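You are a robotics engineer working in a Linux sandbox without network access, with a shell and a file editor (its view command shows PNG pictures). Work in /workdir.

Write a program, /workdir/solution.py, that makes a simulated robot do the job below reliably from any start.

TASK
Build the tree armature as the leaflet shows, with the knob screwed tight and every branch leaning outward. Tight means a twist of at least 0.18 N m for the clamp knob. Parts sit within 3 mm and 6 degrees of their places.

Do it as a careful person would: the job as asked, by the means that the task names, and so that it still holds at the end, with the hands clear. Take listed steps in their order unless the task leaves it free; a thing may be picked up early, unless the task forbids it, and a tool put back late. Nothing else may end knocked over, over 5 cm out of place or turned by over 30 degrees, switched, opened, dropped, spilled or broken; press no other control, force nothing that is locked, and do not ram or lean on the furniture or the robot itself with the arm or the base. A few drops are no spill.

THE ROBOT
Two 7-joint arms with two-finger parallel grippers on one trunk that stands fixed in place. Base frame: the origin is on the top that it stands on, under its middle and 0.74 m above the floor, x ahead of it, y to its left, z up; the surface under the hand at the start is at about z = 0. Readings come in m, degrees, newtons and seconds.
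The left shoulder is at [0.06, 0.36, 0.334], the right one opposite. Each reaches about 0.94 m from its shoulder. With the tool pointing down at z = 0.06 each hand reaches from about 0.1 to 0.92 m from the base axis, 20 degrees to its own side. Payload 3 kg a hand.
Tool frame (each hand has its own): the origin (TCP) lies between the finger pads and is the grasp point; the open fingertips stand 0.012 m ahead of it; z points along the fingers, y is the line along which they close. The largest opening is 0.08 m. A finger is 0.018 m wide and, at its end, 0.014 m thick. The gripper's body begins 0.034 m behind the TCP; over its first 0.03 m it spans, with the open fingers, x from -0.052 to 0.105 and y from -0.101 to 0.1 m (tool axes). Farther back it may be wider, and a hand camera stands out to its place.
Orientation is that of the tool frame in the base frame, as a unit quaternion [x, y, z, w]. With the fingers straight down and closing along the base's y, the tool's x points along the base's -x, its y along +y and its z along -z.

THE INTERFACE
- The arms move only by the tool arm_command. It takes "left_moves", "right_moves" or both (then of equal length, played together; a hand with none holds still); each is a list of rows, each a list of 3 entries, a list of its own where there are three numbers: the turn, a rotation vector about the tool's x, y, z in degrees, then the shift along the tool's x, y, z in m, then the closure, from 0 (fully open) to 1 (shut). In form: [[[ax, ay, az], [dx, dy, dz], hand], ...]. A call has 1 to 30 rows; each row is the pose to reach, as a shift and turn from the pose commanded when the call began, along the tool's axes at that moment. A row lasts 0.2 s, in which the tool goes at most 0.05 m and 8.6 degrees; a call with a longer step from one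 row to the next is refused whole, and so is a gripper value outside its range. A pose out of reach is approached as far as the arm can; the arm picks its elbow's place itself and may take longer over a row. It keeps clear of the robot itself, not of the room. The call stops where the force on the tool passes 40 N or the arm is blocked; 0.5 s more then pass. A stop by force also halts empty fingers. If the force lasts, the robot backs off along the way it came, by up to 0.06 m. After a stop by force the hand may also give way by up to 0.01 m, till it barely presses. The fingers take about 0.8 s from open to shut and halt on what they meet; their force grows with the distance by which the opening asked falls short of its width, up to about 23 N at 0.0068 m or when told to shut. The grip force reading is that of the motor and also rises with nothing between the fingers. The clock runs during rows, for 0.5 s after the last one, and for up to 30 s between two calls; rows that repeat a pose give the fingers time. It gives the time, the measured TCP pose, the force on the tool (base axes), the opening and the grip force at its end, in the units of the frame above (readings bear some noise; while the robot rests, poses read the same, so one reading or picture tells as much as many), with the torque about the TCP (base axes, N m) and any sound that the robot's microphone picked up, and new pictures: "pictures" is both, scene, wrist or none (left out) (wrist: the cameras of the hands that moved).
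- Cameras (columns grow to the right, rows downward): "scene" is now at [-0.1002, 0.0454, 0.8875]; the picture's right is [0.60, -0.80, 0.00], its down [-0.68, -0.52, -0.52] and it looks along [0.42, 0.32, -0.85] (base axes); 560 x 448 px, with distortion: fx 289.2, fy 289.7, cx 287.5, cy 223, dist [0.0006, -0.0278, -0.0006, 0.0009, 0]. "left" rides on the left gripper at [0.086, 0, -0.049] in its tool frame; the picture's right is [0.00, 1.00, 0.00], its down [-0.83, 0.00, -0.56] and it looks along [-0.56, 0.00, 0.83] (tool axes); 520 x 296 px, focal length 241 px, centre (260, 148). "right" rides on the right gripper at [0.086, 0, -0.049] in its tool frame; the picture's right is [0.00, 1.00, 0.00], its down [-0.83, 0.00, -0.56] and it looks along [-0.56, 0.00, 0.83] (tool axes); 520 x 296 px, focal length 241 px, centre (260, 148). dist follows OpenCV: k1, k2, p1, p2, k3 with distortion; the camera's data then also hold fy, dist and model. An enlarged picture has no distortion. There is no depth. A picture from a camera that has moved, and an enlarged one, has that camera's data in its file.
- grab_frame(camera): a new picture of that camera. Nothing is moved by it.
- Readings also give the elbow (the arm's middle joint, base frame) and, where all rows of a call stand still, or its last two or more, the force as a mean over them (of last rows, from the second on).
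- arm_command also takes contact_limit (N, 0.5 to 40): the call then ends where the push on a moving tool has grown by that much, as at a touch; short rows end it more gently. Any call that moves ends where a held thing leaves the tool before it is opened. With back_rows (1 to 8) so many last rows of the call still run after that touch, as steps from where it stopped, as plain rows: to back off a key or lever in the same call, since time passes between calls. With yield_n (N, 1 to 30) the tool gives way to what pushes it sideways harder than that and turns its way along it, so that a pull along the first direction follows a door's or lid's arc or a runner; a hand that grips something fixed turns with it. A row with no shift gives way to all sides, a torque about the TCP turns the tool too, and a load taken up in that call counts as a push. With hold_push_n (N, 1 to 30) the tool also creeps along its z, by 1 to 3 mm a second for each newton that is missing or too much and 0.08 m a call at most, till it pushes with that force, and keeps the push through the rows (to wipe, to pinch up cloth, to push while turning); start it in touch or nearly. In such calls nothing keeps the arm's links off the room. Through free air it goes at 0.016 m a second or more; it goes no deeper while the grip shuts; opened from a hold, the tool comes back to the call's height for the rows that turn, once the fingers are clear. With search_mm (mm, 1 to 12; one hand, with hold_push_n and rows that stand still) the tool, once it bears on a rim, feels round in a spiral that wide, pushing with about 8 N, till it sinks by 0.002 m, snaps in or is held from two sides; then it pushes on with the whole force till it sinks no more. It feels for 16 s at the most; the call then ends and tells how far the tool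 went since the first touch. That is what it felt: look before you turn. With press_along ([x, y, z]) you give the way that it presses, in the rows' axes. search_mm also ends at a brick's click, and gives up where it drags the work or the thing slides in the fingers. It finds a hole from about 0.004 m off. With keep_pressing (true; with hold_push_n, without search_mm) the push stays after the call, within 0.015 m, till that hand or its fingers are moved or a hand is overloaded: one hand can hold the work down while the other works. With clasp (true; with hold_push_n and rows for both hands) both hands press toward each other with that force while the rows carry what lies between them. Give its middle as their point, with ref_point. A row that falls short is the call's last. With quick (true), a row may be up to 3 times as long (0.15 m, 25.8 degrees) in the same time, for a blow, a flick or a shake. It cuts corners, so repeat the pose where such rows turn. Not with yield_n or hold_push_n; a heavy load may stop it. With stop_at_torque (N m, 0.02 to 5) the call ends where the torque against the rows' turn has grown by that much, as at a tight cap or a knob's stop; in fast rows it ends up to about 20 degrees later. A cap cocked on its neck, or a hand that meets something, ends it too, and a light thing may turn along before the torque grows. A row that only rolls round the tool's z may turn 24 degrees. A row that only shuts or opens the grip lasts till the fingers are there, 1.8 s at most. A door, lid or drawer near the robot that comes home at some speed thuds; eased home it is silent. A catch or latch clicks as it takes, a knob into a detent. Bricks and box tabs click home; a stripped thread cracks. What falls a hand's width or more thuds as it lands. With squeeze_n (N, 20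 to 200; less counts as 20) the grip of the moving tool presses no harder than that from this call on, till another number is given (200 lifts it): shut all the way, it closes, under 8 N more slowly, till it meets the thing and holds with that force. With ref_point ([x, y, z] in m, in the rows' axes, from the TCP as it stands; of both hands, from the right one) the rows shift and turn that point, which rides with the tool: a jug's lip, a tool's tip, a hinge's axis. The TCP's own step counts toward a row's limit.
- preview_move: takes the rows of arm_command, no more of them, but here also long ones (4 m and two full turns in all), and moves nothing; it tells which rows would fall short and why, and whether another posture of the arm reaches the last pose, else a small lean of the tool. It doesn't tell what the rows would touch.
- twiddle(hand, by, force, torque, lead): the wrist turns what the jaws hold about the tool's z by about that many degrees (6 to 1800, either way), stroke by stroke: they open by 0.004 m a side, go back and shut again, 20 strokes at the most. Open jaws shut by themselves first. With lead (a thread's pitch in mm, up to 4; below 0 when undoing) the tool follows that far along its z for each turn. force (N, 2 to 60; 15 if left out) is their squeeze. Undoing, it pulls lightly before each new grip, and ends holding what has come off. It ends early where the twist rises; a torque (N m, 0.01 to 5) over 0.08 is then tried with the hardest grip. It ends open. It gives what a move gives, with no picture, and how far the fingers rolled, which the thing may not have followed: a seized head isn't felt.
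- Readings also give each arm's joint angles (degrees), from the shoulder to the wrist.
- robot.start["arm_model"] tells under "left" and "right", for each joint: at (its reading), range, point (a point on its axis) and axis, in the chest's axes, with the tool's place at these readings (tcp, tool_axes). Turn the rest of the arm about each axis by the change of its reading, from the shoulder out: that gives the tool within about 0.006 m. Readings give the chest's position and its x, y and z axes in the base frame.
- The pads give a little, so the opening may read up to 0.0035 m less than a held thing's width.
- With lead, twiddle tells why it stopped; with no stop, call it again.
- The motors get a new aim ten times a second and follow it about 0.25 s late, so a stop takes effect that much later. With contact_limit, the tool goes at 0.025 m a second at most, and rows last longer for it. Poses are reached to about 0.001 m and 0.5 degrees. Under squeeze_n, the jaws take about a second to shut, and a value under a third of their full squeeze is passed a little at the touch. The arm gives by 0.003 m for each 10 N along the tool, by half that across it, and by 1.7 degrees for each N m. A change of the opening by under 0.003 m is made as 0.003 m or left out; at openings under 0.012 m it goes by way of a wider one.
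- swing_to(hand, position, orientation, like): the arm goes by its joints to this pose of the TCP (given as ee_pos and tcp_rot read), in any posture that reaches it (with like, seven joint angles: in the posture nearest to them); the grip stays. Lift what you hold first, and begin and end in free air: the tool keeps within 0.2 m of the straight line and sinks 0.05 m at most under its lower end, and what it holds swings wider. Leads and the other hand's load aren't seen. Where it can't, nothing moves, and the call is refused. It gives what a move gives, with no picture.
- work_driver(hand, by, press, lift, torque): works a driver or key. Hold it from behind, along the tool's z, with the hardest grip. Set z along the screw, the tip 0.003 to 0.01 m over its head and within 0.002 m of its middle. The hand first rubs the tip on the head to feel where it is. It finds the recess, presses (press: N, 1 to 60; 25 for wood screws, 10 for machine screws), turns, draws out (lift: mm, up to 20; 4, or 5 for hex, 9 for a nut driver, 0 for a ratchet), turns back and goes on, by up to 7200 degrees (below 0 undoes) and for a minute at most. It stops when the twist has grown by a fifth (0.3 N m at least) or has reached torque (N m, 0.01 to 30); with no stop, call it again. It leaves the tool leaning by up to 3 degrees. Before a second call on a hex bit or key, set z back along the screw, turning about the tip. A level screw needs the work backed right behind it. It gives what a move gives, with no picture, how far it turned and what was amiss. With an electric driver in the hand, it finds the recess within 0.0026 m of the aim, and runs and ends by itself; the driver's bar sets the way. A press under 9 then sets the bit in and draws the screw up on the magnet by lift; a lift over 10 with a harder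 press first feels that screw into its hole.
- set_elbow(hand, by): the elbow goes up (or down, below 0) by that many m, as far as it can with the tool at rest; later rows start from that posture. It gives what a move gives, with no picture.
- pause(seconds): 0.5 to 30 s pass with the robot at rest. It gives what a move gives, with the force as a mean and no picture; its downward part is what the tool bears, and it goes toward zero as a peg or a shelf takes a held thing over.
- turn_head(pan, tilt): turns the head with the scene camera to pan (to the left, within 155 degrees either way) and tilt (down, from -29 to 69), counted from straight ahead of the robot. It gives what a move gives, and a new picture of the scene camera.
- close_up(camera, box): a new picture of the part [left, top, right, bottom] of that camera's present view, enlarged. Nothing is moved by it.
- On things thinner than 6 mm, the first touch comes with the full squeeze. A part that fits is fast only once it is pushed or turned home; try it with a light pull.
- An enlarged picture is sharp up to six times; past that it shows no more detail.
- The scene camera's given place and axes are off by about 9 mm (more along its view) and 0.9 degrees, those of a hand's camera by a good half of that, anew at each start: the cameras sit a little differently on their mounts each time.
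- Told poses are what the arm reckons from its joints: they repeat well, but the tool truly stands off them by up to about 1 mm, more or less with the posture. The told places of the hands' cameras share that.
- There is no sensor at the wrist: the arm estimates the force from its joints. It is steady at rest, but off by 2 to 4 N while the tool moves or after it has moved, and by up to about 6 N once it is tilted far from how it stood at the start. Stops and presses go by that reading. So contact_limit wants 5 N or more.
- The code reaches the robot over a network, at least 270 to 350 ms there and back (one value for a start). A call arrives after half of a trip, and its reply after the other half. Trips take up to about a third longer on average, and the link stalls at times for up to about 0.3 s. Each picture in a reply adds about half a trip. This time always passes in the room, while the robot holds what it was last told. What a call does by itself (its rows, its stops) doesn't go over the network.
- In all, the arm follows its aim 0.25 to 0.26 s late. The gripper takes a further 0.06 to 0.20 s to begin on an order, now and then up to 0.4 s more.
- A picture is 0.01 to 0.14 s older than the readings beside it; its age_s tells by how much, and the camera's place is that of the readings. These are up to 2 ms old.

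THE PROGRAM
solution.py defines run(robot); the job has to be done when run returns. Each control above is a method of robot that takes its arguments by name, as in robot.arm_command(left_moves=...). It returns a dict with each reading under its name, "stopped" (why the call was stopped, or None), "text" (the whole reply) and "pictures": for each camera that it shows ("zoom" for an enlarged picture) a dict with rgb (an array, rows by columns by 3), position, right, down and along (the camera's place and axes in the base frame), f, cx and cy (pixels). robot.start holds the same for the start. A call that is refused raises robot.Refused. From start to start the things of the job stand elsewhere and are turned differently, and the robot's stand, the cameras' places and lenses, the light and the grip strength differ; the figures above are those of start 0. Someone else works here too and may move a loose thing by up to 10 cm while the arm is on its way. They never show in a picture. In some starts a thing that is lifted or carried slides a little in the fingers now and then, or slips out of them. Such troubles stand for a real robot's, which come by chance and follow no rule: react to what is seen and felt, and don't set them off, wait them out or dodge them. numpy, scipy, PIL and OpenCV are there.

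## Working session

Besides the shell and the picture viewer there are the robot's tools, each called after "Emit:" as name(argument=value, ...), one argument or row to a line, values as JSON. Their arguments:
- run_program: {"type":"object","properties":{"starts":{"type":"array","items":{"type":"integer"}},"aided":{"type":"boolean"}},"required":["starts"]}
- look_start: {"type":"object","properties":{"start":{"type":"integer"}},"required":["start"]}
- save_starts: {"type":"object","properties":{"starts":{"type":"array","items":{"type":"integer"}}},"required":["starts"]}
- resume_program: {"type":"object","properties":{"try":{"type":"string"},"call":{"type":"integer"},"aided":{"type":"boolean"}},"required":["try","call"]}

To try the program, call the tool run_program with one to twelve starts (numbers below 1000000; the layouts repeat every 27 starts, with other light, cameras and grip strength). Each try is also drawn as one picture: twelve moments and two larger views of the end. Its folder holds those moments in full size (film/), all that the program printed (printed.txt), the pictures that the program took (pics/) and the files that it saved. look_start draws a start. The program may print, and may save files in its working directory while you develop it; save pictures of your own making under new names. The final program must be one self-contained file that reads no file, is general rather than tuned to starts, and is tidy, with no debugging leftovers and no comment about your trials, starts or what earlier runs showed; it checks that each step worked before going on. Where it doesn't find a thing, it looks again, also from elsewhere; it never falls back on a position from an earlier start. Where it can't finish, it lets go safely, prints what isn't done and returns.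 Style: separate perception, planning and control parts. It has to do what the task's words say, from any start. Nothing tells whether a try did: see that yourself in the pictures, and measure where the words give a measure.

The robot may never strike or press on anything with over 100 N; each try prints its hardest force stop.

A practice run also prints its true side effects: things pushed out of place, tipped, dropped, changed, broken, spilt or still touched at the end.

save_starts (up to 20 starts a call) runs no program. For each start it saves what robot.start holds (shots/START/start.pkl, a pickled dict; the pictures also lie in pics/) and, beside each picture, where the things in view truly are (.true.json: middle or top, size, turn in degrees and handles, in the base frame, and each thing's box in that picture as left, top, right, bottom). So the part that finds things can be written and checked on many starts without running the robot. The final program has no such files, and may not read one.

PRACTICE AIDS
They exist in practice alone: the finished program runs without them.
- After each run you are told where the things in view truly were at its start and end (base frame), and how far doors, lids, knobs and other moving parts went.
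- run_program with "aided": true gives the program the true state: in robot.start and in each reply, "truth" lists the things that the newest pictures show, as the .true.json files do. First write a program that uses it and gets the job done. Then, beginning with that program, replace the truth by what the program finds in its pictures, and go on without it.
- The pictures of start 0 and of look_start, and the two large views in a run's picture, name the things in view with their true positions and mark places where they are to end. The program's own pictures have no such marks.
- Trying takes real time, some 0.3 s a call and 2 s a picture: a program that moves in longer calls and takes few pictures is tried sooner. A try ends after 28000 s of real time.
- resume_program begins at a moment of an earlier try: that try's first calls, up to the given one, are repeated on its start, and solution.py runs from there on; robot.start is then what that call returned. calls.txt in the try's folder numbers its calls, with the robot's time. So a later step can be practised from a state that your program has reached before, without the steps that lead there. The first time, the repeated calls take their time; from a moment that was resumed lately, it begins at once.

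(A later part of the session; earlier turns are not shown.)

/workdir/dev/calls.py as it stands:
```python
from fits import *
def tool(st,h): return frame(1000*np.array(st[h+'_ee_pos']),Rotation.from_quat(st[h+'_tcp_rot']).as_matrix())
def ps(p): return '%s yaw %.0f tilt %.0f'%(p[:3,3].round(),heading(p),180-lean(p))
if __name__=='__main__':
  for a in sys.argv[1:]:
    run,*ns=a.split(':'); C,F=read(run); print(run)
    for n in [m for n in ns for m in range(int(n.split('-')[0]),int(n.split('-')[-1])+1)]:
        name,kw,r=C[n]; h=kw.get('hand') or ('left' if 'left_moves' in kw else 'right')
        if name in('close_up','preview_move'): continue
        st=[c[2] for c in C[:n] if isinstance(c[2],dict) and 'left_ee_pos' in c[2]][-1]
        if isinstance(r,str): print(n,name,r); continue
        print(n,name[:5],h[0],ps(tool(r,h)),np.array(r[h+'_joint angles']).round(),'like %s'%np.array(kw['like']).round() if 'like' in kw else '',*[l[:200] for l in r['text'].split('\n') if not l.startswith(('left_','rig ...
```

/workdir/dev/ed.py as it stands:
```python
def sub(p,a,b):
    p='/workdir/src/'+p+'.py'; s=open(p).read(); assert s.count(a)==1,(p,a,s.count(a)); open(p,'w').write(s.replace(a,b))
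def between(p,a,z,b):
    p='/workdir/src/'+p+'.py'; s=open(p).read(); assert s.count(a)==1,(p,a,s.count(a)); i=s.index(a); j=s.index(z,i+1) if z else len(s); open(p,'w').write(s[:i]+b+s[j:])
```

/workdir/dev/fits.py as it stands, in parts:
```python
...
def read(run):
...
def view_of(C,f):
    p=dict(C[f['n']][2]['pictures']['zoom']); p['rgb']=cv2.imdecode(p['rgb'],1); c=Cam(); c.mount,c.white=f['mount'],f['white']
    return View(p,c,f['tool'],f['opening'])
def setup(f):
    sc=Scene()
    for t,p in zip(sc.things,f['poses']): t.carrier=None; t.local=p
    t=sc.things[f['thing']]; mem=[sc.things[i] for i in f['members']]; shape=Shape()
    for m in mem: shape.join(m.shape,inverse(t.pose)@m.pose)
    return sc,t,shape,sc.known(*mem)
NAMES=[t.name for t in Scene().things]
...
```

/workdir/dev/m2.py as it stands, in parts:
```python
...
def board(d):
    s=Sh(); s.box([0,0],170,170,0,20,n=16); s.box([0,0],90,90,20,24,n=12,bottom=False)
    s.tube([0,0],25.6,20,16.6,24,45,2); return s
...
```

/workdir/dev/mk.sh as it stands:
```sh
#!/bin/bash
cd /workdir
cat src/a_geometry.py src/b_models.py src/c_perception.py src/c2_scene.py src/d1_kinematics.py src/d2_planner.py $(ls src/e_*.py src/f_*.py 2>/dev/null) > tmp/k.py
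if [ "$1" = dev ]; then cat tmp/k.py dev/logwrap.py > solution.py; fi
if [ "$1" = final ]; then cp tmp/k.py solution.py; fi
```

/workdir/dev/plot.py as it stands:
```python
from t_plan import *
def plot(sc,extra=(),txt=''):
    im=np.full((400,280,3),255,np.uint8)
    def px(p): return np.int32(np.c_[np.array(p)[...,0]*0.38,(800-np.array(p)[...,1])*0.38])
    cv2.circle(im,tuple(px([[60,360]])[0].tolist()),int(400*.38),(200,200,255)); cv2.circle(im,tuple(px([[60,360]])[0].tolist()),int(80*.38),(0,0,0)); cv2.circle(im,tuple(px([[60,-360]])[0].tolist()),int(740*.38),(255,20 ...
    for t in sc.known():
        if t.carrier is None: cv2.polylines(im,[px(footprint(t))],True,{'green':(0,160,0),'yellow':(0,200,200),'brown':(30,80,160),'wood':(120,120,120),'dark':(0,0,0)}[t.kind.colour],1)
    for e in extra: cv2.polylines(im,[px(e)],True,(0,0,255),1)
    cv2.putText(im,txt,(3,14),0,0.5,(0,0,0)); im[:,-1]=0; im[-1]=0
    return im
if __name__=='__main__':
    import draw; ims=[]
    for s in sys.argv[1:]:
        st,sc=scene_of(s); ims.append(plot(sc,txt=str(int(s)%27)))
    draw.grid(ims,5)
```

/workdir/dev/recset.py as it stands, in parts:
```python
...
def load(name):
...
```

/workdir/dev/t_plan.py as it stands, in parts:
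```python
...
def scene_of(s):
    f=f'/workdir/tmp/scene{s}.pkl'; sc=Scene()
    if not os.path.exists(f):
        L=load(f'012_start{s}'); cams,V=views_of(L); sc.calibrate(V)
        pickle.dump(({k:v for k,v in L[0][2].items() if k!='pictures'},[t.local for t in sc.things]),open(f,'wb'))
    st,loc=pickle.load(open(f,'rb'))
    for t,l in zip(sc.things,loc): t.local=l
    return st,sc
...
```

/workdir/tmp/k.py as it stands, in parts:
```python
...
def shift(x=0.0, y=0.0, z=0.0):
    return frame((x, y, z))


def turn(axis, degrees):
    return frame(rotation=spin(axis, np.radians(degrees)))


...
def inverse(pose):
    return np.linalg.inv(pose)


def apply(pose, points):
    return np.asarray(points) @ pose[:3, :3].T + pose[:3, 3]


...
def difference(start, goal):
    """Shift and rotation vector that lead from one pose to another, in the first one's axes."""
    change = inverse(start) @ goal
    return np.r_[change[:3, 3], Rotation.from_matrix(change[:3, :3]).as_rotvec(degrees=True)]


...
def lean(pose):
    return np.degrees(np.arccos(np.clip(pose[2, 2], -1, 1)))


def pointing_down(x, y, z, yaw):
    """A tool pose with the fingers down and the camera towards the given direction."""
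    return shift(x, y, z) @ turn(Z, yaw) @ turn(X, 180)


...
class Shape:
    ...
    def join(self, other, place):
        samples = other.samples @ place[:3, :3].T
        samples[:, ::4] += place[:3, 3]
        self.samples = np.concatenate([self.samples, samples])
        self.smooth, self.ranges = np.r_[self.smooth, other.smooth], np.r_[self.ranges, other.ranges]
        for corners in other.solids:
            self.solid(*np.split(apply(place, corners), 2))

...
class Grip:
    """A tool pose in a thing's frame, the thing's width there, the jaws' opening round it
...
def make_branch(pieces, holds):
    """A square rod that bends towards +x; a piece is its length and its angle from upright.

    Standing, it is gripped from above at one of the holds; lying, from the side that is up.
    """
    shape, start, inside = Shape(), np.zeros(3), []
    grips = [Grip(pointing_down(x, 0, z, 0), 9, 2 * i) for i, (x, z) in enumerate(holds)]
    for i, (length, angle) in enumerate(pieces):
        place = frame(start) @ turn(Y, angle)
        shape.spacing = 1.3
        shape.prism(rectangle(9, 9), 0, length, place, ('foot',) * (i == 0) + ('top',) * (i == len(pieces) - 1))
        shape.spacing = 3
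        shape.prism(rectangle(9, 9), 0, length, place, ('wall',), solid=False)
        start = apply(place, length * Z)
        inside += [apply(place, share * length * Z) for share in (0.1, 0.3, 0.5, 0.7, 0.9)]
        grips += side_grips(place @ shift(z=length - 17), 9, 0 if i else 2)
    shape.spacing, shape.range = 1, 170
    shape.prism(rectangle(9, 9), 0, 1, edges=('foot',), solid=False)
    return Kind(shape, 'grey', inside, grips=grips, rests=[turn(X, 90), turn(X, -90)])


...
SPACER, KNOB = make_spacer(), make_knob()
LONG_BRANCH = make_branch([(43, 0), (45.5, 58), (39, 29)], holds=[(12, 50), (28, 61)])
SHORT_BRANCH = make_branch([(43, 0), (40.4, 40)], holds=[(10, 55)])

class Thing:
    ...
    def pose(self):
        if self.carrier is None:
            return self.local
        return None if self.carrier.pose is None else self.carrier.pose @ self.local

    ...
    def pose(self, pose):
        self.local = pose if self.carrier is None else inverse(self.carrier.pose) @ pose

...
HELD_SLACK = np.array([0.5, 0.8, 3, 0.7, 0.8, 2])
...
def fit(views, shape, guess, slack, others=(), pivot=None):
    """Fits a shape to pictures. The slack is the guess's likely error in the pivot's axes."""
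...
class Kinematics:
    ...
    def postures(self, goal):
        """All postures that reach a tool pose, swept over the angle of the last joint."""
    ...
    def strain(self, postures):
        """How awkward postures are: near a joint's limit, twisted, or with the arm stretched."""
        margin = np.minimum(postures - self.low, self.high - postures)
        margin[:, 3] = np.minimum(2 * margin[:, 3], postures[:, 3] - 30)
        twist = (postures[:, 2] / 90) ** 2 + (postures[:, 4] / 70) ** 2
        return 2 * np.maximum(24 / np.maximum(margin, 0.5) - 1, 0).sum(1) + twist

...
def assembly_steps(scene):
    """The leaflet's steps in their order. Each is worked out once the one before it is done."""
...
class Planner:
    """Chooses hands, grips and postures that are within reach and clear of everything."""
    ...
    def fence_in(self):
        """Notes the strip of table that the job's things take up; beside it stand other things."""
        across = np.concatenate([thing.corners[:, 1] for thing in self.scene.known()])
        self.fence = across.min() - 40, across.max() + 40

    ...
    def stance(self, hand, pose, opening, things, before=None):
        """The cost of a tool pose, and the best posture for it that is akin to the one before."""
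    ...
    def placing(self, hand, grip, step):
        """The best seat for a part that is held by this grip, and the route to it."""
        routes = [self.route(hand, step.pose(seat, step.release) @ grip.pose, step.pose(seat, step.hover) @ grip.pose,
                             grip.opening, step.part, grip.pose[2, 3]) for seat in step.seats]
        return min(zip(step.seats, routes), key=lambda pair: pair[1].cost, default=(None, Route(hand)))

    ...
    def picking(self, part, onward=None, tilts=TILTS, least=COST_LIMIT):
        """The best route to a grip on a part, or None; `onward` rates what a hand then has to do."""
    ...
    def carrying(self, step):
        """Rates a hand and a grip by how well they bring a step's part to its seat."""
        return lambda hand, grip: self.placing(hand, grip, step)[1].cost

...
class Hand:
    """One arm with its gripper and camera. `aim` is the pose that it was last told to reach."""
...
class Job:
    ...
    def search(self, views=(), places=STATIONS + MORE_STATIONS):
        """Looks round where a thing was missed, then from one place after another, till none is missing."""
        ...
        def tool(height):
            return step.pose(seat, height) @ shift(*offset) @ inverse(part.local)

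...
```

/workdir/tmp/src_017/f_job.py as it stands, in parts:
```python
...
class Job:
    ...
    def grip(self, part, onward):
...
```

```bash
cd /workdir; sed -n '/INJECTED DROP (.long/,+70p' runs/019_start1/trace.txt | grep -v "FIND\|glide err" | cut -c1-200; echo;  sed -n '/INJECTED DROP (.long/,+14p' runs/019_start6/trace.txt | cut -c1-200;  sed -n '/^1130 2014s/,+6p' runs/019_start36/trace.txt | cut -c1-200; cd dev; python calls.py 019_start36:1123-1137 | cut -c1-260
```

```text
413 1006s INJECTED DROP ('long branch', 'hover') [480.5 240.1 198. ]
416 1013s TROUBLE order the long branch has slipped out of the left hand
433 1041s RECOVER long branch 3 [488.2 238.8 145.7] lean 6 ['0.92/354 [488. 239. 146.]', '0.91/356 [488. 239. 146.]', '0.91/356 [488. 239. 146.]', '0.91/356 [488. 239. 146.]'] 20s
443 1078s   fit  long branch 0.86/76 [ 0.5 -1.  -0.1 -1.1 -0.7 -0.5] at [455.6 244.5  97. ] 
443 1078s   verified long branch True [488.1 238.4 146. ] lean 5
445 1087s   feel err [-0.3 -0.4 -0.1 -0.  -0.2  0.2] at [471.7 242.3 145.9] F [0.9 0.6 2.4] w 18.1 
445 1087s REACH long branch right tilt 5 yaw -12 cost 0.1 [  50.9   46.     5.1   76.9    1.    60.1 -114. ]
446 1088s   grip at [471.7 242.3 146.1] F [0.5 0.3 2.6] w 9.5 42.3
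450 1092s   fit  board 0.92/132 [-0.3  0.3  0.   0.   0.   0.3] at [410.2 254.3   0. ] 
451 1092s   fit  post 0.37/407 [-0.1  0.1 -0.1 -0.3 -2.5  0.8] at [410.2 253.9  24.9] FAILED
451 1092s   fit  four-way hub 0.41/281 [ 1.1 -0.4 -0.9 -0.5  2.   0.6] at [411.1 253.5  95.6] FAILED
452 1092s   fit held long branch 0.86/52 [ 0.2 -0.5  4.7  0.2 -0.1  0.3] at [452.7 245.9 141.9] 
454 1098s   feel err [  0.7  -0.3 -21.8   0.2  -0.2   0.3] at [464.4 243.8 172.5] F [-0.9  3.   0.3] w 9.5 stopped in row 5 (right hand): the force on the tool changed
455 1099s SOUND heard: thud
455 1099s INSERT long branch False ((0, 0),) tilt 0 [-1.6  0.1 43.9  0.1  0.3  0.2]
458 1101s   fit  board 0.89/135 [ 0.8 -0.  -0.5  0.   0.  -0.1] at [410.4 255.1  -0.5] 
459 1101s   fit  post 0.22/390 [ 0.  -0.1 -0.   0.6 -1.1 -0.6] at [410.8 254.5  24.4] FAILED
459 1101s   fit  four-way hub 0.28/282 [ 0.5  0.1 -1.9 -0.   2.2  0.2] at [410.9 254.9  94.2] FAILED
460 1101s   fit held long branch 0.81/48 [-0.1  0.4 -4.8 -0.3 -0.3 -0.5] at [451.3 245.1 150.5] 
462 1108s   feel err [-0.5  0.3  1.  -0.3  0.  -0.2] at [465.2 244.1 146.2] F [0.  2.2 0.9] w 9.5 
462 1108s INSERT long branch True ((0, 0),) tilt 1 [-0.4 -0.7 -5.  -0.3 -0.   0.2]
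465 1111s   fit  board 0.87/146 [-0.6  0.  -0.2  0.   0.   0.2] at [410.3 254.6  -0.2] 
466 1111s   fit  post 0.22/361 [-0.3 -0.2 -0.1  0.   0.9  0. ] at [411.6 254.1  24.7] FAILED
466 1111s   fit  long branch 0.54/48 [-1.8 -0.6 -3.9 -0.7 -1.4 -0.2] at [450.6 245.8  95.5] FAILED
481 1141s RECOVER long branch 3 False ['0.61/374 [347.  56.  29.]', '0.61/446 [501. 246.  44.]', '0.60/366 [493. 216.  29.]', '0.60/377 [498. 239.  25.]'] 22s
486 1166s RECOVER long branch 4 False ['0.61/413 [502. 266.  11.]', '0.59/364 [503. 266.  11.]', '0.56/367 [501. 262.  11.]', '0.55/451 [502. 257.  24.]'] 21s
491 1199s RECOVER long branch 5 False ['0.64/500 [411. 345.  28.]', '0.62/417 [411. 345.  24.]', '0.56/417 [411. 345.  26.]', '0.53/570 [355.  81.  62.]'] 24s
496 1229s RECOVER long branch 6 False ['0.58/544 [368.  78.  10.]', '0.58/299 [492. 262.  16.]', '0.56/612 [368.  78.  12.]', '0.56/612 [368.  78.  12.]'] 22s
501 1258s RECOVER long branch 7 False ['0.58/299 [492. 262.  16.]', '0.53/412 [421. 423.  22.]', '0.52/588 [363.  77.  30.]', '0.51/541 [367. 100. -17.]'] 29s
506 1290s RECOVER long branch 8 False ['0.61/500 [371. 124.  31.]', '0.57/459 [468. 398.  10.]', '0.54/554 [372. 121.  23.]', '0.53/600 [367. 119.  -1.]'] 21s
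511 1320s RECOVER long branch 9 False ['0.57/559 [365. 135.  24.]', '0.57/459 [468. 398.  10.]', '0.54/581 [369. 102.  13.]', '0.53/412 [421. 423.  22.]'] 27s
520 1361s RECOVER long branch 10 False ['0.63/499 [411. 345.  18.]', '0.58/454 [452. 336.  11.]', '0.58/397 [411. 345.  19.]', '0.57/559 [365. 135.  24.]'] 24s
525 1392s RECOVER long branch 11 False ['0.67/479 [445. 339.   9.]', '0.62/518 [434. 342.  12.]', '0.62/277 [494. 265.   0.]', '0.60/277 [411. 342.  -8.]'] 32s
530 1429s RECOVER long branch 12 False ['0.79/372 [745. 670.   2.]', '0.67/479 [445. 339.   9.]', '0.64/445 [413. 346.  12.]', '0.62/518 [434. 342.  12.]'] 28s
535 1469s RECOVER long branch 13 [410.7 346.5  23.9] lean 122 ['0.69/437 [411. 343.   9.]', '0.68/465 [411. 346.  24.]', '0.67/524 [410. 346.  21.]', '0.67/479 [445. 339.   9.]'] 21s
535 1469s TROUBLE make_room the long branch is out of reach
550 1516s RECOVER long branch 3 False ['0.82/84 [433. 290. -11.]', '0.69/290 [429. 341.  23.]', '0.68/173 [459. 254.  16.]', '0.66/307 [428. 341.  25.]'] 12s
555 1536s RECOVER long branch 4 [453.7 336.   24.2] lean 132 ['0.66/429 [454. 336.  24.]', '0.65/605 [502. 245.  56.]', '0.64/437 [432. 340.  27.]', '0.63/401 [431. 340.  25.]'] 14s
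555 1536s TROUBLE make_room the long branch is out of reach
570 1576s RECOVER long branch 3 False ['0.74/304 [454. 336.  22.]', '0.72/310 [454. 336.  23.]', '0.72/320 [453. 336.  23.]', '0.66/350 [455. 336.  26.]'] 12s
575 1595s RECOVER long branch 4 False ['0.70/81 [434. 282.   1.]', '0.68/410 [454. 336.  23.]', '0.68/417 [454. 336.  23.]', '0.66/421 [454. 336.  24.]'] 13s

373 875s INJECTED DROP ('long branch', 'arrive') [464.3 147.7 356.6]
374 877s SOUND heard: thud, thud
376 880s TROUBLE order the long branch has slipped out of the left hand
382 889s FIND [] missing ['long branch']
387 897s FIND [] missing ['long branch']
392 904s RECOVER long branch 3 [472.6 138.   26. ] lean 91 ['0.94/18 [450. 659. -12.]', '0.87/415 [473. 138.  26.]', '0.85/416 [472. 138.  26.]', '0.85/391 [472. 139.  25.]'] 23s
392 904s FIND [] missing []
392 904s TROUBLE make_room the long branch is out of reach
396 936s   glide err [-0.8 -0.2 -0.   0.1 -0.3  0.2]
397 936s FIND [] missing ['long branch']
402 944s FIND [] missing ['long branch']
407 951s RECOVER long branch 3 [472.3 138.3  25.3] lean 87 ['0.87/388 [472. 138.  25.]', '0.85/416 [473. 138.  26.]', '0.85/416 [473. 138.  26.]', '0.85/416 [473. 138.  26.]'] 15s
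407 951s FIND [] missing []
407 951s TROUBLE make_room the long branch is out of reach
412 976s FIND [] missing ['long branch']
1130 2014s   feel err [-0.3 -0.1  0.7  0.3  0.1  0. ] at [435.8 514.1  41.6] F [ 0.6  1.1 -0.8] w 17.6 
1130 2014s REACH short branch left tilt 32 yaw 5 cost 7.8 [-112.5   57.2   60.3  149.5 -141.2   27.7 -107.2]
1131 2015s   grip at [435.8 514.1  41.7] F [ 0.5  1.2 -0.6] w 8.1 41.0
1133 2020s TROUBLE glide the left hand did not get through: out of reach
1134 2021s   glide err [-37.3  -0.3  61.5  -0.4   0.2  -0.4]
1135 2022s TROUBLE glide the left hand did not get through: out of reach
1136 2024s TROUBLE glide the left hand did not get through: out of reach
019_start36
1123 arm_c l [456. 514. 320.] yaw 51 tilt 15 [ -27.  -27.    8.  152.   -7.   43. -144.] 
1124 swing l [435. 513. 319.] yaw 5 tilt 34 [-142.   78.  115.  161.  -80.   57. -149.] like [-143.   77.  115.  161.  -80.   56. -149.]
1126 arm_c l [436. 513. 122.] yaw 5 tilt 34 [-122.   44.   75.  154. -129.   19. -109.] 
1127 arm_c l [436. 513. 122.] yaw 5 tilt 34 [-122.   44.   75.  154. -129.   19. -109.] 
1129 arm_c l [436. 513. 122.] yaw 5 tilt 32 [-121.   42.   75.  154. -125.   18. -111.] 
1130 arm_c l [436. 514.  42.] yaw 5 tilt 32 [-112.   57.   60.  150. -141.   28. -107.] 
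1131 arm_c l [436. 514.  42.] yaw 5 tilt 32 [-112.   57.   60.  150. -141.   28. -107.] 
1132 arm_c l [436. 514. 122.] yaw 5 tilt 32 [-121.   42.   75.  154. -125.   18. -111.] 
1133 arm_c l [437. 515. 250.] yaw 5 tilt 32 [-164.   12.  133.  140. -164.  -19.  -42.]  left hand out of reach, approached as far as the arm can: row 5 (row 5: joint 1, 5 at its end (1 is at the shoulder); short by 0.033 m and 0.0 degrees)
1134 arm_c l [438. 516. 258.] yaw 5 tilt 33 [-164.   12.  134.  139. -164.  -20.  -41.]  left hand out of reach, approached as far as the arm can: row 1 (row 1: joint 1, 5 at its end (1 is at the shoulder); short by 0.019 m and 1.0 degrees)
1135 arm_c l [439. 517. 261.] yaw 6 tilt 33 [-164.   12.  133.  139. -164.  -21.  -41.]  left hand out of reach, approached as far as the arm can: row 1 (row 1: joint 1, 5 at its end (1 is at the shoulder); short by 0.026 m and 0.0 degrees)
1136 arm_c l [440. 517. 265.] yaw 5 tilt 33 [-164.   12.  133.  138. -164.  -22.  -41.]  left hand out of reach, approached as far as the arm can: row 1 (row 1: joint 1, 5 at its end (1 is at the shoulder); short by 0.025 m and 0.0 degrees)
1137 arm_c l [441. 518. 273.] yaw 5 tilt 33 [-164.   13.  133.  137. -164.  -23.  -41.]  left hand out of reach, approached as far as the arm can: row 1 (row 1: joint 1, 5 at its end (1 is at the shoulder); short by 0.02 m and 1.0 degrees)
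```

```bash
cd /workdir/dev; cp -r ../src ../tmp/src_019; python - <<'E'
from ed import *
sub('b_models',"""    Standing, it is gripped from above at one of the holds; lying, from the side that is up.""","""    Standing, it is gripped from above at a hold (x, z and the camera's side); lying, from the side that is up.""")
sub('b_models',"grips = [Grip(pointing_down(x, 0, z, 0), 9, 2 * i) for i, (x, z) in enumerate(holds)]","grips = [Grip(pointing_down(x, 0, z, yaw), 9) for x, z, yaw in holds]")
sub('b_models',"holds=[(12, 50), (28, 61)])","holds=[(12, 50, 0), (46, 81, 180)])")
sub('b_models',"holds=[(10, 55)])","holds=[(10, 55, 0), (10, 55, 180)])")
E
./mk.sh; sed -i 's/out.append(. %s:%s%.0f\/%.1f.%(part.name\[:3\],r.hand.side\[0\],180-lean(r.goal),r.cost))/out.append(" %s:%s%.0f%s\/%.1f"%(part.name[:3],r.hand.side[0],180-lean(r.goal),"b" if r.grip.pose[0,0]<0 and "branch" in part.name else "",r.cost))/' t_mock.py; (python t_mock.py 27 28 29 31 32 > /tmp/a.txt &  python t_mock.py 33 34 36 38 39 >/tmp/b.txt; wait); cat /tmp/a.txt /tmp/b.txt | sed 's/\].*kno:[lr]0\/0.0 /] /'
```

```text
0 [371.9 128.8] lon:l3/2.8>0.5 lon:l3/2.9>0.8 lon:l3b/2.9>0.7 lon:l3b/0.0>0.0 sho:l3b/2.0>0.7 sho:l18b/0.5>0.1 27s swivel 38
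1 [410.8 255. ] lon:l3/2.0>0.1 lon:l3/1.6>0.2 lon:l3/2.4>2.6 lon:l3b/0.4>0.0 sho:l12/1.0>0.1 sho:l3/0.3>0.1 26s swivel 37
2 [414.3 186.9] lon:l3/3.0>0.0 lon:l3/1.8>0.6 lon:l3/2.6>0.0 lon:l3b/0.0>0.0 sho:l12/1.7>0.1 sho:l18b/0.0>0.1 27s swivel 32
4 [373.4 125. ] lon:l3b/3.3>0.3 lon:l3/3.4>0.4 lon:l3b/2.9>0.2 lon:l3b/0.0>0.9 sho:l3b/1.9>1.3 sho:l18b/1.1>0.1 29s swivel 46
5 [403.9 253. ] lon:l3/2.4>0.0 lon:l3/2.3>2.6 lon:l3b/3.0>1.2 lon:l3b/0.0>0.0 sho:l3b/1.9>0.4 sho:l18b/0.2>0.1 26s swivel 68
6 [395.2 157. ] lon:l3/2.4>0.0 lon:l18b/3.0>0.2 lon:l3b/2.9>2.2 lon:l3b/0.1>0.0 sho:l3b/1.9>0.1 sho:l18b/0.1>0.1 29s swivel 31
7 [402.5 193.4] lon:l3b/3.5>0.0 lon:l3/1.8>0.3 lon:l3/2.6>0.2 lon:l3b/0.0>2.2 sho:l12/1.9>0.1 sho:l18b/0.0>0.1 33s swivel 37
9 [422.8 253.7] lon:l3/3.4>1.9 lon:l3/2.9>0.3 lon:l3b/2.9>0.0 lon:l18b/0.1>0.1 sho:l3b/1.9>0.0 sho:l18b/0.3>0.1 25s swivel 21
11 [373.6 144.3] lon:l3b/3.1>0.0 lon:l3/2.8>0.7 lon:l3b/2.9>0.1 lon:l3b/0.1>1.7 sho:l12/2.0>0.1 sho:l18b/0.2>0.1 31s swivel 35
12 [350.6 111.1] lon:l3b/3.6>0.0 lon:l3/2.2>0.2 lon:l3/2.9>0.5 lon:l3b/0.1>2.2 sho:l3b/1.9>0.4 sho:l18b/0.0>0.1 35s swivel 38
```

```bash
cd /workdir/dev; python - <<'E'
from ed import *
sub('b_models',"(46, 81, 180)","(49, 86, 180)")
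sub('b_models',"holds=[(10, 55, 0), (10, 55, 180)])","holds=[(10, 55, 0), (12, 57.5, 180)])")
sub('d1_kinematics',"twist = (postures[:, 2] / 90) ** 2 + (postures[:, 4] / 70) ** 2","twist = (postures[:, 2] / 60) ** 2 + (postures[:, 4] / 70) ** 2 + np.maximum(1 - np.abs(postures[:, 5]) / 20, 0)")
sub('d1_kinematics',"near a joint's limit, twisted, or with the arm stretched.","near a joint's limit, twisted, or with the arm or the wrist straight.")
E
./mk.sh; cat > t_br.py <<'E'
from t_plan import *
import k
class Lk:
    def __init__(s,st): s.reading=st
B={27:(371.9,128.8),28:(410.8,255),29:(414.3,186.9),31:(373.4,125),32:(403.9,253),33:(395.2,157),34:(402.5,193.4),36:(422.8,253.7),38:(373.6,144.3),39:(350.6,111.1),30:(391,167),35:(405,247)}
for s in sys.argv[1:]:
    st,sc=scene_of(s); st['pictures']=pickle.load(open('/workdir/shots/3/start.pkl','rb'))['pictures']
    hands=[Hand(Lk(st),h) for h in ('left','right')]; pl=Planner(sc,hands); pl.fence_in(); sc.board.local[:2,3]=B[int(s)]; out=[]
    for step in assembly_steps(sc):
        seat=step.seats[0]
        if step.part in sc.branches:
            r=pl.picking(step.part,pl.carrying(step)); seat,d=pl.placing(r.hand,r.grip,step)
            qs=[pl.stance(r.hand,x.goal,18,[])[1] for x in (r,d)]
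            out.append('%s%2.0f %.1f(%4.0f,%4.0f)>%.1f(%4.0f,%4.0f)'%('fb'[int(r.grip.pose[0,0]<0)],180-lean(r.goal),r.cost,*qs[0][[2,6]],d.cost,*qs[1][[2,6]]))
        step.part.carrier,step.part.local=step.carrier,seat
        if step.part is sc.knob: step.part.local=shift(z=142)
    print('%2d'%(int(s)%27),' | '.join(out),flush=True)
E
(python t_br.py 27 28 29 31 32 > /tmp/a.txt &  python t_br.py 33 34 36 38 39 >/tmp/b.txt; wait); cat /tmp/a.txt /tmp/b.txt
```

```text
 0 b18 2.3(  -6, -37)>0.2( -11,  21) | b12 1.1(   1, -75)>0.5(  -2,-147) | b 3 2.6(   0, -41)>0.9(  40,  95) | b 3 0.0(  -3, -39)>0.0(  13, -45) | b 3 2.0(  -3, -37)>1.2(  56,  95) | b18 0.6(  -7, -21)>0.1(   2, -37)
 1 f 3 2.4(  23,-185)>0.1(   3, -93) | f 3 1.9(  17,-185)>0.4(  39,  95) | b12 1.4(   9, -23)>1.2(   7,-177) | b 3 1.1(   0,  -7)>0.0(   2,   5) | b 3 1.9(  -0,  -3)>0.0(  -2,  91) | f 3 0.4(  -1,-179)>0.1(  18,  95)
 2 b18 2.6(  -5, -21)>0.1(   3,  19) | f 3 2.2(  28,-185)>0.6(   1,  35) | b18 2.0(  -5, -15)>0.5(  10,  79) | b 3 0.1(   0, -15)>0.0(  -0, -49) | f12 2.8(  10,-185)>0.1(   8, -49) | b18 0.1(  -1,  -5)>0.1(   2, -41)
 4 b18 2.1(  -4, -33)>0.2(  15,  29) | b12 1.1(   5, -69)>0.5(  -6,-137) | b 3 2.6(   0, -37)>1.6(  56,  95) | b 3 0.0(  -4, -35)>0.3( -42, -35) | b 3 2.0(  -0, -31)>2.0(  68,  95) | b 3 0.2(  -1, -27)>1.4(   4, -41)
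 5 b18 2.1(  -7, -41)>0.2(  -4,  15) | b12 1.0(   4, -75)>1.4(  21,-165) | b 3 2.6(  -3, -47)>1.2(  26,  89) | b 3 0.1(  -2, -43)>0.0(   3, -53) | b 3 1.9(  -1, -41)>0.5(  32,  95) | b18 0.2(  -8, -25)>0.1(   7, -45)
 6 b18 2.0(  -4, -37)>0.2(  -6,  73) | b18 2.1(  -7, -35)>0.2( -19, -43) | b12 1.2(   4, -77)>0.5(  -0,-163) | b 3 0.0(  -4, -41)>0.0(  -6,  15) | b 3 2.0(   0, -37)>0.2(  24,  95) | b18 0.1(  -5, -21)>0.1(  -4, -49)
 7 f 3 3.1(  33,-185)>0.4( -44,-151) | b12 1.2(   7, -43)>0.6(   6,-153) | f 3 2.9(  22,-185)>0.3(  -1, -65) | b 3 0.1(   0, -15)>0.0(  -6, -47) | b 3 2.1(   1, -11)>0.8(  48,  95) | b18 0.1(  -1,  -5)>0.1(  -4, -39)
 9 b 3 3.2(  -3, -35)>0.0(  -1,  91) | b18 2.0(  -6, -23)>0.1(  12, -47) | b12 1.3(  10, -53)>0.7(   1,-167) | b18 0.1(   0, -15)>0.1(   3,   9) | b 3 2.0(  -0, -19)>0.1(  10,  95) | b18 0.6(  -1,  -9)>0.1(   3, -53)
11 b18 2.0(  -5, -37)>0.3(   3,  25) | b12 1.1(   2, -77)>0.6(   1,-143) | b 3 2.6(  -2, -43)>1.6(  47,  95) | b 3 0.7(  -0, -39)>0.0(  -9, -39) | f12 2.9(  -0,  79)>0.1(   2, -39) | b18 0.2(  -7, -21)>0.1(   1, -33)
12 f 3 3.4(  41,-185)>0.2(   1, -69) | b18 1.9(  -2, -21)>0.1(  15, -37) | b12 1.1(   7, -43)>0.6(   3,-155) | b 3 0.2(  -1, -21)>0.4(  49,  23) | b 3 1.9(  -3, -19)>0.7(  43,  95) | b18 0.1(  -1,  -9)>0.1(   8, -43)
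```

```bash
cd /workdir; python - <<'E'
import re,glob,collections,numpy as np
d=collections.defaultdict(list)
for f in glob.glob('runs/019_*/trace.txt'):
    if f.split('/')[1] in('019_start1','019_start2','019_start36'): continue
    for l in open(f):
        m=re.search(r'fit held (.*?) (\d\.\d\d)/(\d+)',l)
        if m: d[m[1]].append((float(m[2]),int(m[3])))
for k,v in d.items(): print(k,' '.join('%.2f/%d'%x for x in sorted(v)[:14]))
E
grep -c "INSERT.*False" runs/019_*/trace.txt
```

```text
post 0.85/87 0.94/87 0.95/92 0.95/94 0.97/98 0.98/87 0.99/85
large ring 0.88/124 0.88/148 0.90/138 0.91/139 0.91/146 0.94/135 0.94/138 0.96/138 0.96/140
medium ring 0.81/140 0.87/142 0.89/132 0.89/136 0.90/138 0.92/134 0.96/144 0.96/146 0.98/145
small ring 0.84/139 0.85/138 0.86/138 0.91/127 0.92/135 0.94/131 0.96/138 0.97/134 1.00/140
four-way hub 0.73/289 0.76/298 0.80/316 0.81/320 0.83/246 0.83/292 0.88/302 0.89/262 0.90/275
spacer 0.90/73 0.90/105 0.96/70 0.99/77 0.99/83 1.00/60 1.00/64 1.00/65 1.00/88
two-way hub 0.81/239 0.85/203 0.86/129 0.88/149 0.88/239 0.89/156 0.89/157 0.92/131 0.94/128
knob 0.74/60 0.75/67 0.82/49 0.83/72 0.85/51 0.86/49 0.86/64 0.88/51
long branch 0.66/68 0.68/57 0.71/48 0.74/48 0.74/64 0.75/50 0.75/66 0.75/68 0.77/68 0.79/56 0.82/48 0.83/68 0.84/44 0.84/66
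short branch 0.79/56 0.81/82 0.86/74 0.88/50 0.89/54 0.90/53 0.90/68 0.90/70 0.92/71 0.94/64 0.96/67 0.96/77 0.97/61 0.97/70
runs/019_start0/trace.txt:0
runs/019_start1/trace.txt:1
runs/019_start2/trace.txt:60
runs/019_start3/trace.txt:0
runs/019_start36/trace.txt:70
runs/019_start38/trace.txt:0
runs/019_start39/trace.txt:0
runs/019_start4/trace.txt:0
runs/019_start5/trace.txt:0
runs/019_start6/trace.txt:0
runs/019_start7/trace.txt:0
runs/019_start8/trace.txt:0
```

```bash
cd /workdir/dev; cat > heldset.py <<'E'
from fits import *
import pickle
def build(pat):
    for run in sorted(glob.glob('/workdir/runs/'+pat)):
        name=os.path.basename(run); C,F=read(name); out=[]; seen={}
        for f in F:
            if f['n']>0 and f['held']:
                seen[f['thing']]=seen.get(f['thing'],0)+1
                if seen[f['thing']]>3: continue
                nm=NAMES[f['thing']]; T=[t for t in C[f['n']][2].get('truth') or [] if all(w in t['name'] for w in nm.split())]
                T=min(T,key=lambda t:np.linalg.norm(1000*np.array(t['centre'])-f['tool'][:3,3]),default=None)
                out.append((f,C[f['n']][2]['pictures']['zoom'],T))
        pickle.dump(out,open(f'/workdir/tmp/held_{name}.pkl','wb'))
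def load(pat):
    for p in sorted(glob.glob(f'/workdir/tmp/held_{pat}.pkl')):
        for f,pic,T in pickle.load(open(p,'rb')):
            yield os.path.basename(p)[5:-4],f,view_of({f['n']:(0,0,{'pictures':{'zoom':pic}})},f),T
if __name__=='__main__': build(sys.argv[1])
E
python heldset.py '019_*'; cat > t_held.py <<'E'
from heldset import *
for name,f,v,T in load(sys.argv[1]):
    sc,t,shape,others=setup(f); t0=time.time(); tool=f['tool']; g=t.pose
    c=T and 1000*np.array(T['centre'])
    def err(m): return np.linalg.norm(apply(m.pose,shape.middle)-c) if T else -1
    m0=fit([v],shape,g,HELD_SLACK,others,tool)
    ms=[fit([v],shape,tool@shift(z=z)@turn(Y,a)@inverse(tool)@g,np.array([2,.8,4,.7,3,2]),others,tool) for z in (0,10,20,30) for a in (-10,0,10)]
    m=max(ms,key=lambda m:(m.support-0.45)*m.count)
    d=difference(tool,m.pose@inverse(m0.pose)@tool)
    if np.abs(d).max()>2.5 or err(m0)>4: print(name,f['n'],t.name,'tight %.2f/%d e%.1f'%(m0.support,m0.count,err(m0)),'wide %.2f/%d e%.1f'%(m.support,m.count,err(m)),d,'%.1fs'%(time.time()-t0))
E
python t_held.py '019*'
```

```text
019_start0 448 long branch tight 0.89/79 e2.1 wide 0.91/88 e6.0 [-2.1  0.3  3.5 -0.1  5.6 -0.6] 0.2s
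019_start0 475 long branch tight 0.95/47 e0.9 wide 0.83/74 e12.5 [-1.1  0.2 13.6 -0.5  6.6  0.7] 0.3s
019_start0 499 long branch tight 0.72/68 e6.2 wide 0.86/108 e21.3 [-0.2  0.1 15.1 -0.8  2.5 -0.3] 0.2s
019_start0 523 long branch tight 0.98/55 e0.5 wide 0.87/65 e21.4 [ 0.2  1.  20.9  0.1  1.6  3.6] 0.2s
019_start0 602 short branch tight 0.89/54 e0.7 wide 0.92/80 e7.3 [ 2.3  0.4  6.8 -0.3 -7.6 -0.4] 0.2s
019_start1 365 knob tight 0.94/32 e1.1 wide 0.93/46 e2.5 [-1.5 -0.3  0.5 -0.   6.8  0.1] 0.1s
019_start1 452 long branch tight 0.86/52 e5.3 wide 0.78/70 e3.8 [ 1.   0.2 -1.  -0.1  3.  -0.5] 0.2s
019_start1 460 long branch tight 0.81/48 e3.3 wide 0.76/74 e8.2 [-0.7  0.   6.9  0.3  7.3  1.3] 0.2s
019_start1 825 long branch tight 0.89/82 e2.4 wide 0.93/85 e5.5 [-1.8  0.1  3.   0.2  5.7 -0.5] 0.2s
019_start1 940 long branch tight 0.85/70 e0.7 wide 0.93/78 e6.4 [-2.3 -0.1  5.3 -0.4 -2.8  0.8] 0.2s
019_start1 1006 long branch tight 0.90/48 e1.8 wide 0.98/80 e1.6 [ 2.8  0.6  0.1 -0.2 -5.5 -0.8] 0.1s
019_start1 1161 long branch tight 0.73/74 e0.8 wide 0.95/55 e8.3 [-0.7 -0.2 -6.1 -0.2  6.8 -0.5] 0.3s
019_start1 1451 short branch tight 0.86/69 e1.5 wide 0.84/95 e17.9 [ -0.9  -0.1  16.5  -0.1 -12.   -1.2] 0.2s
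019_start1 1622 short branch tight 0.90/72 e0.4 wide 0.82/102 e8.4 [-0.1  0.1  7.8 -0.  -7.2  0.6] 0.2s
019_start1 1895 short branch tight 0.79/71 e247.3 wide 0.72/87 e245.4 [ 1.1 -1.  10.5  0.7 -0.5 -6.4] 0.1s
019_start2 258 spacer tight 0.63/59 e4.6 wide 0.85/60 e3.2 [ 0.2  0.1 -0.7 -0.   9.7 -0.2] 0.1s
019_start2 266 spacer tight 0.53/60 e3.7 wide 0.79/58 e2.1 [ 0.3  0.1 -0.8 -0.2  9.8 -0.2] 0.1s
019_start2 274 spacer tight 0.56/61 e5.0 wide 0.79/60 e3.0 [-0.2  0.1 -2.2 -0.   9.5 -0.2] 0.1s
019_start3 287 two-way hub tight 0.89/156 e1.3 wide 0.81/185 e3.9 [-0.7  0.3  2.9  0.   6.6 -0.5] 0.3s
019_start3 384 long branch tight 0.79/56 e1.8 wide 0.93/66 e4.1 [ 1.7 -0.2  7.5 -0.1  8.3  0.2] 0.2s
019_start3 409 long branch tight 0.53/58 e1.1 wide 0.90/68 e5.1 [ 0.4  0.1  6.8  0.3  9.4 -0.2] 0.2s
019_start3 434 long branch tight 0.92/65 e1.1 wide 0.87/85 e19.1 [ -1.3   0.4  14.6   0.  -11.8  -1.7] 0.2s
019_start3 458 long branch tight 0.94/47 e1.7 wide 0.85/76 e11.9 [-1.6  0.5 11.9  0.7  5.5 -1.3] 0.2s
019_start3 507 short branch tight 0.90/53 e1.5 wide 0.93/67 e9.3 [ 0.2  0.1  8.3 -0.1  6.6 -0.5] 0.2s
019_start36 261 knob tight 0.94/34 e0.9 wide 0.96/49 e2.1 [-0.4  0.1 -0.8  0.   9.8  0.1] 0.1s
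019_start36 312 long branch tight 0.93/47 e3.1 wide 0.95/70 e5.7 [ 1.   0.2  5.1 -0.   9.2  0.6] 0.2s
019_start36 336 long branch tight 0.79/47 e0.3 wide 0.86/147 e25.6 [ 2.7  0.3 24.1  0.2 -4.   1.2] 0.2s
019_start36 361 long branch tight 0.80/62 e1.6 wide 0.91/105 e27.2 [-3.9  0.1 25.6  0.7  8.3  0.8] 0.2s
019_start36 385 long branch tight 0.74/46 e1.5 wide 0.95/73 e4.5 [0.1 0.2 7.9 0.  8.3 1. ] 0.2s
019_start36 410 short branch tight 0.79/83 e28.7 wide 0.98/62 e3.6 [ 0.5  0.2 25.8 -1.1  9.5 -2.6] 0.2s
019_start36 418 short branch tight 0.78/88 e27.3 wide 0.92/92 e15.6 [ -0.7  -1.2  13.9   0.1 -10.1  -1.8] 0.2s
019_start36 426 short branch tight 0.82/84 e20.8 wide 0.86/89 e20.6 [-0.9  0.5  1.   0.1 -0.1  0.7] 0.2s
019_start36 1020 short branch tight 0.83/66 e0.7 wide 0.91/85 e11.2 [ 0.3  0.1 10.6 -0.   0.3 -0.2] 0.2s
019_start38 247 two-way hub tight 0.94/128 e1.0 wide 0.88/156 e4.7 [-1.   0.1  4.3  0.   9.6 -0.2] 0.3s
019_start38 347 long branch tight 0.89/55 e1.1 wide 0.96/69 e6.8 [ 0.2 -0.2  7.7 -0.   6.8  0.5] 0.2s
019_start38 371 long branch tight 0.91/48 e1.6 wide 0.98/56 e10.1 [-0.5  0.3  9.5 -0.1  9.5  0.2] 0.2s
019_start38 395 long branch tight 0.71/48 e1.2 wide 0.86/58 e5.5 [-1.9 -0.4  4.8 -0.1 -2.3 -1.1] 0.2s
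019_start38 449 short branch tight 0.92/71 e0.9 wide 0.99/74 e2.8 [ 0.8 -0.5  2.1 -0.7 -2.7  0.4] 0.2s
019_start38 474 short branch tight 0.90/70 e2.1 wide 0.91/72 e8.3 [ 0.4 -0.3  6.  -0.4 11.5  0.8] 0.2s
019_start39 386 long branch tight 0.99/48 e1.9 wide 0.91/73 e3.9 [ 2.8  0.4  3.1  0.   9.3 -1.1] 0.2s
019_start39 410 long branch tight 0.92/50 e0.8 wide 0.95/71 e3.1 [ 2.7 -0.2  3.   0.2  5.9  0.1] 0.2s
019_start39 434 long branch tight 0.86/47 e1.2 wide 0.85/71 e3.2 [ 1.4  0.5  3.9  0.2  6.9 -0.3] 0.2s
019_start39 459 long branch tight 0.75/66 e6.1 wide 0.89/70 e4.6 [ 0.6 -0.1 -1.4 -0.3  3.2 -0.1] 0.2s
019_start39 484 short branch tight 0.97/61 e0.5 wide 0.92/106 e13.6 [  0.2  -0.3  13.8   0.2 -10.4  -4.4] 0.2s
019_start39 508 short branch tight 0.96/67 e1.4 wide 0.90/80 e11.6 [-1.2 -0.  12.5 -0.4  5.6 -0.7] 0.2s
019_start4 328 two-way hub tight 0.89/157 e0.6 wide 0.84/190 e3.6 [-1.  -0.1  3.2 -0.   6.7  0.2] 0.2s
019_start4 397 long branch tight 1.00/28 e3.4 wide 0.80/60 e2.5 [ 1.   0.7  7.   0.4 -7.7  0.6] 0.1s
019_start4 422 long branch tight 0.93/53 e0.7 wide 0.93/123 e26.3 [ 2.4  0.1 26.3  0.2  2.1  0.3] 0.2s
019_start4 447 long branch tight 0.87/54 e0.7 wide 0.90/120 e20.6 [ 0.3  0.2 20.6 -0.4 -0.6  1.2] 0.2s
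019_start4 472 long branch tight 0.86/56 e1.6 wide 0.81/93 e29.9 [ 2.8  0.3 29.5 -0.  -3.5  1. ] 0.2s
019_start5 186 post tight 0.98/87 e0.9 wide 0.98/88 e4.4 [-0.3 -0.2  3.4 -0.2 -0.8  0.2] 0.2s
019_start5 428 long branch tight 0.98/50 e0.7 wide 0.89/100 e13.3 [ 0.1 -0.9 13.  -0.2 -7.8 -2.3] 0.2s
019_start5 453 long branch tight 0.87/63 e0.7 wide 0.91/77 e11.9 [-1.5  0.1 12.8  0.3  5.1 -0.7] 0.2s
019_start5 477 long branch tight 0.75/50 e1.2 wide 0.80/86 e10.6 [ -0.2  -0.2  11.   -0.1 -11.9  -1.4] 0.2s
019_start5 501 long branch tight 0.82/48 e2.5 wide 0.75/113 e11.3 [ -0.9  -0.4  13.3   0.3 -10.7  -2. ] 0.2s
019_start5 525 short branch tight 0.94/64 e0.5 wide 0.96/75 e8.2 [ 0.2  0.4  7.2 -0.  10.6 -0.7] 0.2s
019_start5 549 short branch tight 0.90/68 e1.7 wide 0.93/74 e7.2 [-0.4 -0.2  5.8  0.3 11.9 -0.2] 0.2s
019_start6 316 two-way hub tight 0.88/149 e0.7 wide 0.87/173 e3.0 [-0.8 -0.1  2.5  0.1  5.9  0.2] 0.2s
019_start6 339 knob tight 0.74/60 e0.8 wide 0.84/68 e3.4 [-3.6 -0.2  2.5 -0.   4.   0. ] 0.2s
019_start6 553 long branch tight 0.57/56 e1.1 wide 0.87/60 e1.9 [ 0.8 -0.2  3.  -0.1 -2.5 -0.1] 0.2s
019_start6 583 long branch tight 0.66/56 e1.7 wide 0.86/106 e29.0 [-1.3  0.4 29.5  0.3  8.6  1.6] 0.2s
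019_start6 607 long branch tight 0.64/56 e1.1 wide 0.86/60 e17.4 [ 1.5  0.4 17.8 -0.1  3.3  0.7] 0.2s
019_start6 656 short branch tight 0.79/56 e0.4 wide 0.94/62 e4.8 [ 0.3 -0.2  4.6  0.2  8.1  0.1] 0.2s
019_start7 370 long branch tight 0.84/66 e2.8 wide 0.81/69 e4.5 [2.1 0.5 3.4 0.  8.  0.1] 0.2s
019_start7 394 long branch tight 0.74/64 e1.9 wide 0.79/76 e22.7 [ -2.6   0.   17.   -0.1 -13.3   2.8] 0.2s
019_start7 418 long branch tight 0.86/63 e2.3 wide 0.80/70 e7.6 [ 1.5  0.4  8.4 -0.3  9.2  0.3] 0.2s
019_start7 443 long branch tight 0.55/56 e0.9 wide 0.87/64 e3.1 [ 2.  -0.1 -0.6  0.4  3.6 -0. ] 0.2s
019_start7 500 short branch tight 0.81/82 e4.1 wide 0.88/77 e8.2 [ 0.4  0.2  2.   0.2 12.8 -0.8] 0.2s
019_start8 81 post tight 0.85/87 e1.6 wide 0.87/94 e5.1 [ 0.3  0.   4.3 -0.1 -2.4 -0.2] 0.2s
019_start8 227 two-way hub tight 0.86/129 e1.2 wide 0.88/149 e2.3 [-0.8  0.1  3.6 -0.1  7.9 -0.2] 0.3s
019_start8 301 long branch tight 0.89/66 e3.1 wide 0.83/85 e20.8 [ -1.3  -0.3  13.5   0.2 -14.7   1.8] 0.2s
019_start8 325 long branch tight 0.74/48 e1.4 wide 0.87/65 e21.1 [-0.3 -0.9 22.3  0.1 -0.3 -1.3] 0.2s
019_start8 349 long branch tight 0.91/48 e0.9 wide 1.00/56 e5.2 [-1.9 -0.5  4.1 -0.  -1.8  0.2] 0.2s
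019_start8 374 long branch tight 0.86/50 e0.8 wide 0.87/60 e21.0 [ 0.2 -0.3 21.6  0.2 -0.2 -0. ] 0.2s
019_start8 399 short branch tight 1.00/49 e0.7 wide 0.88/85 e15.2 [-2.7 -0.2 14.  -0.  -2.9  0.9] 0.2s
019_start8 423 short branch tight 0.88/50 e0.7 wide 0.86/85 e15.5 [-2.2 -0.1 14.5 -0.3 -2.   0.5] 0.2s
```

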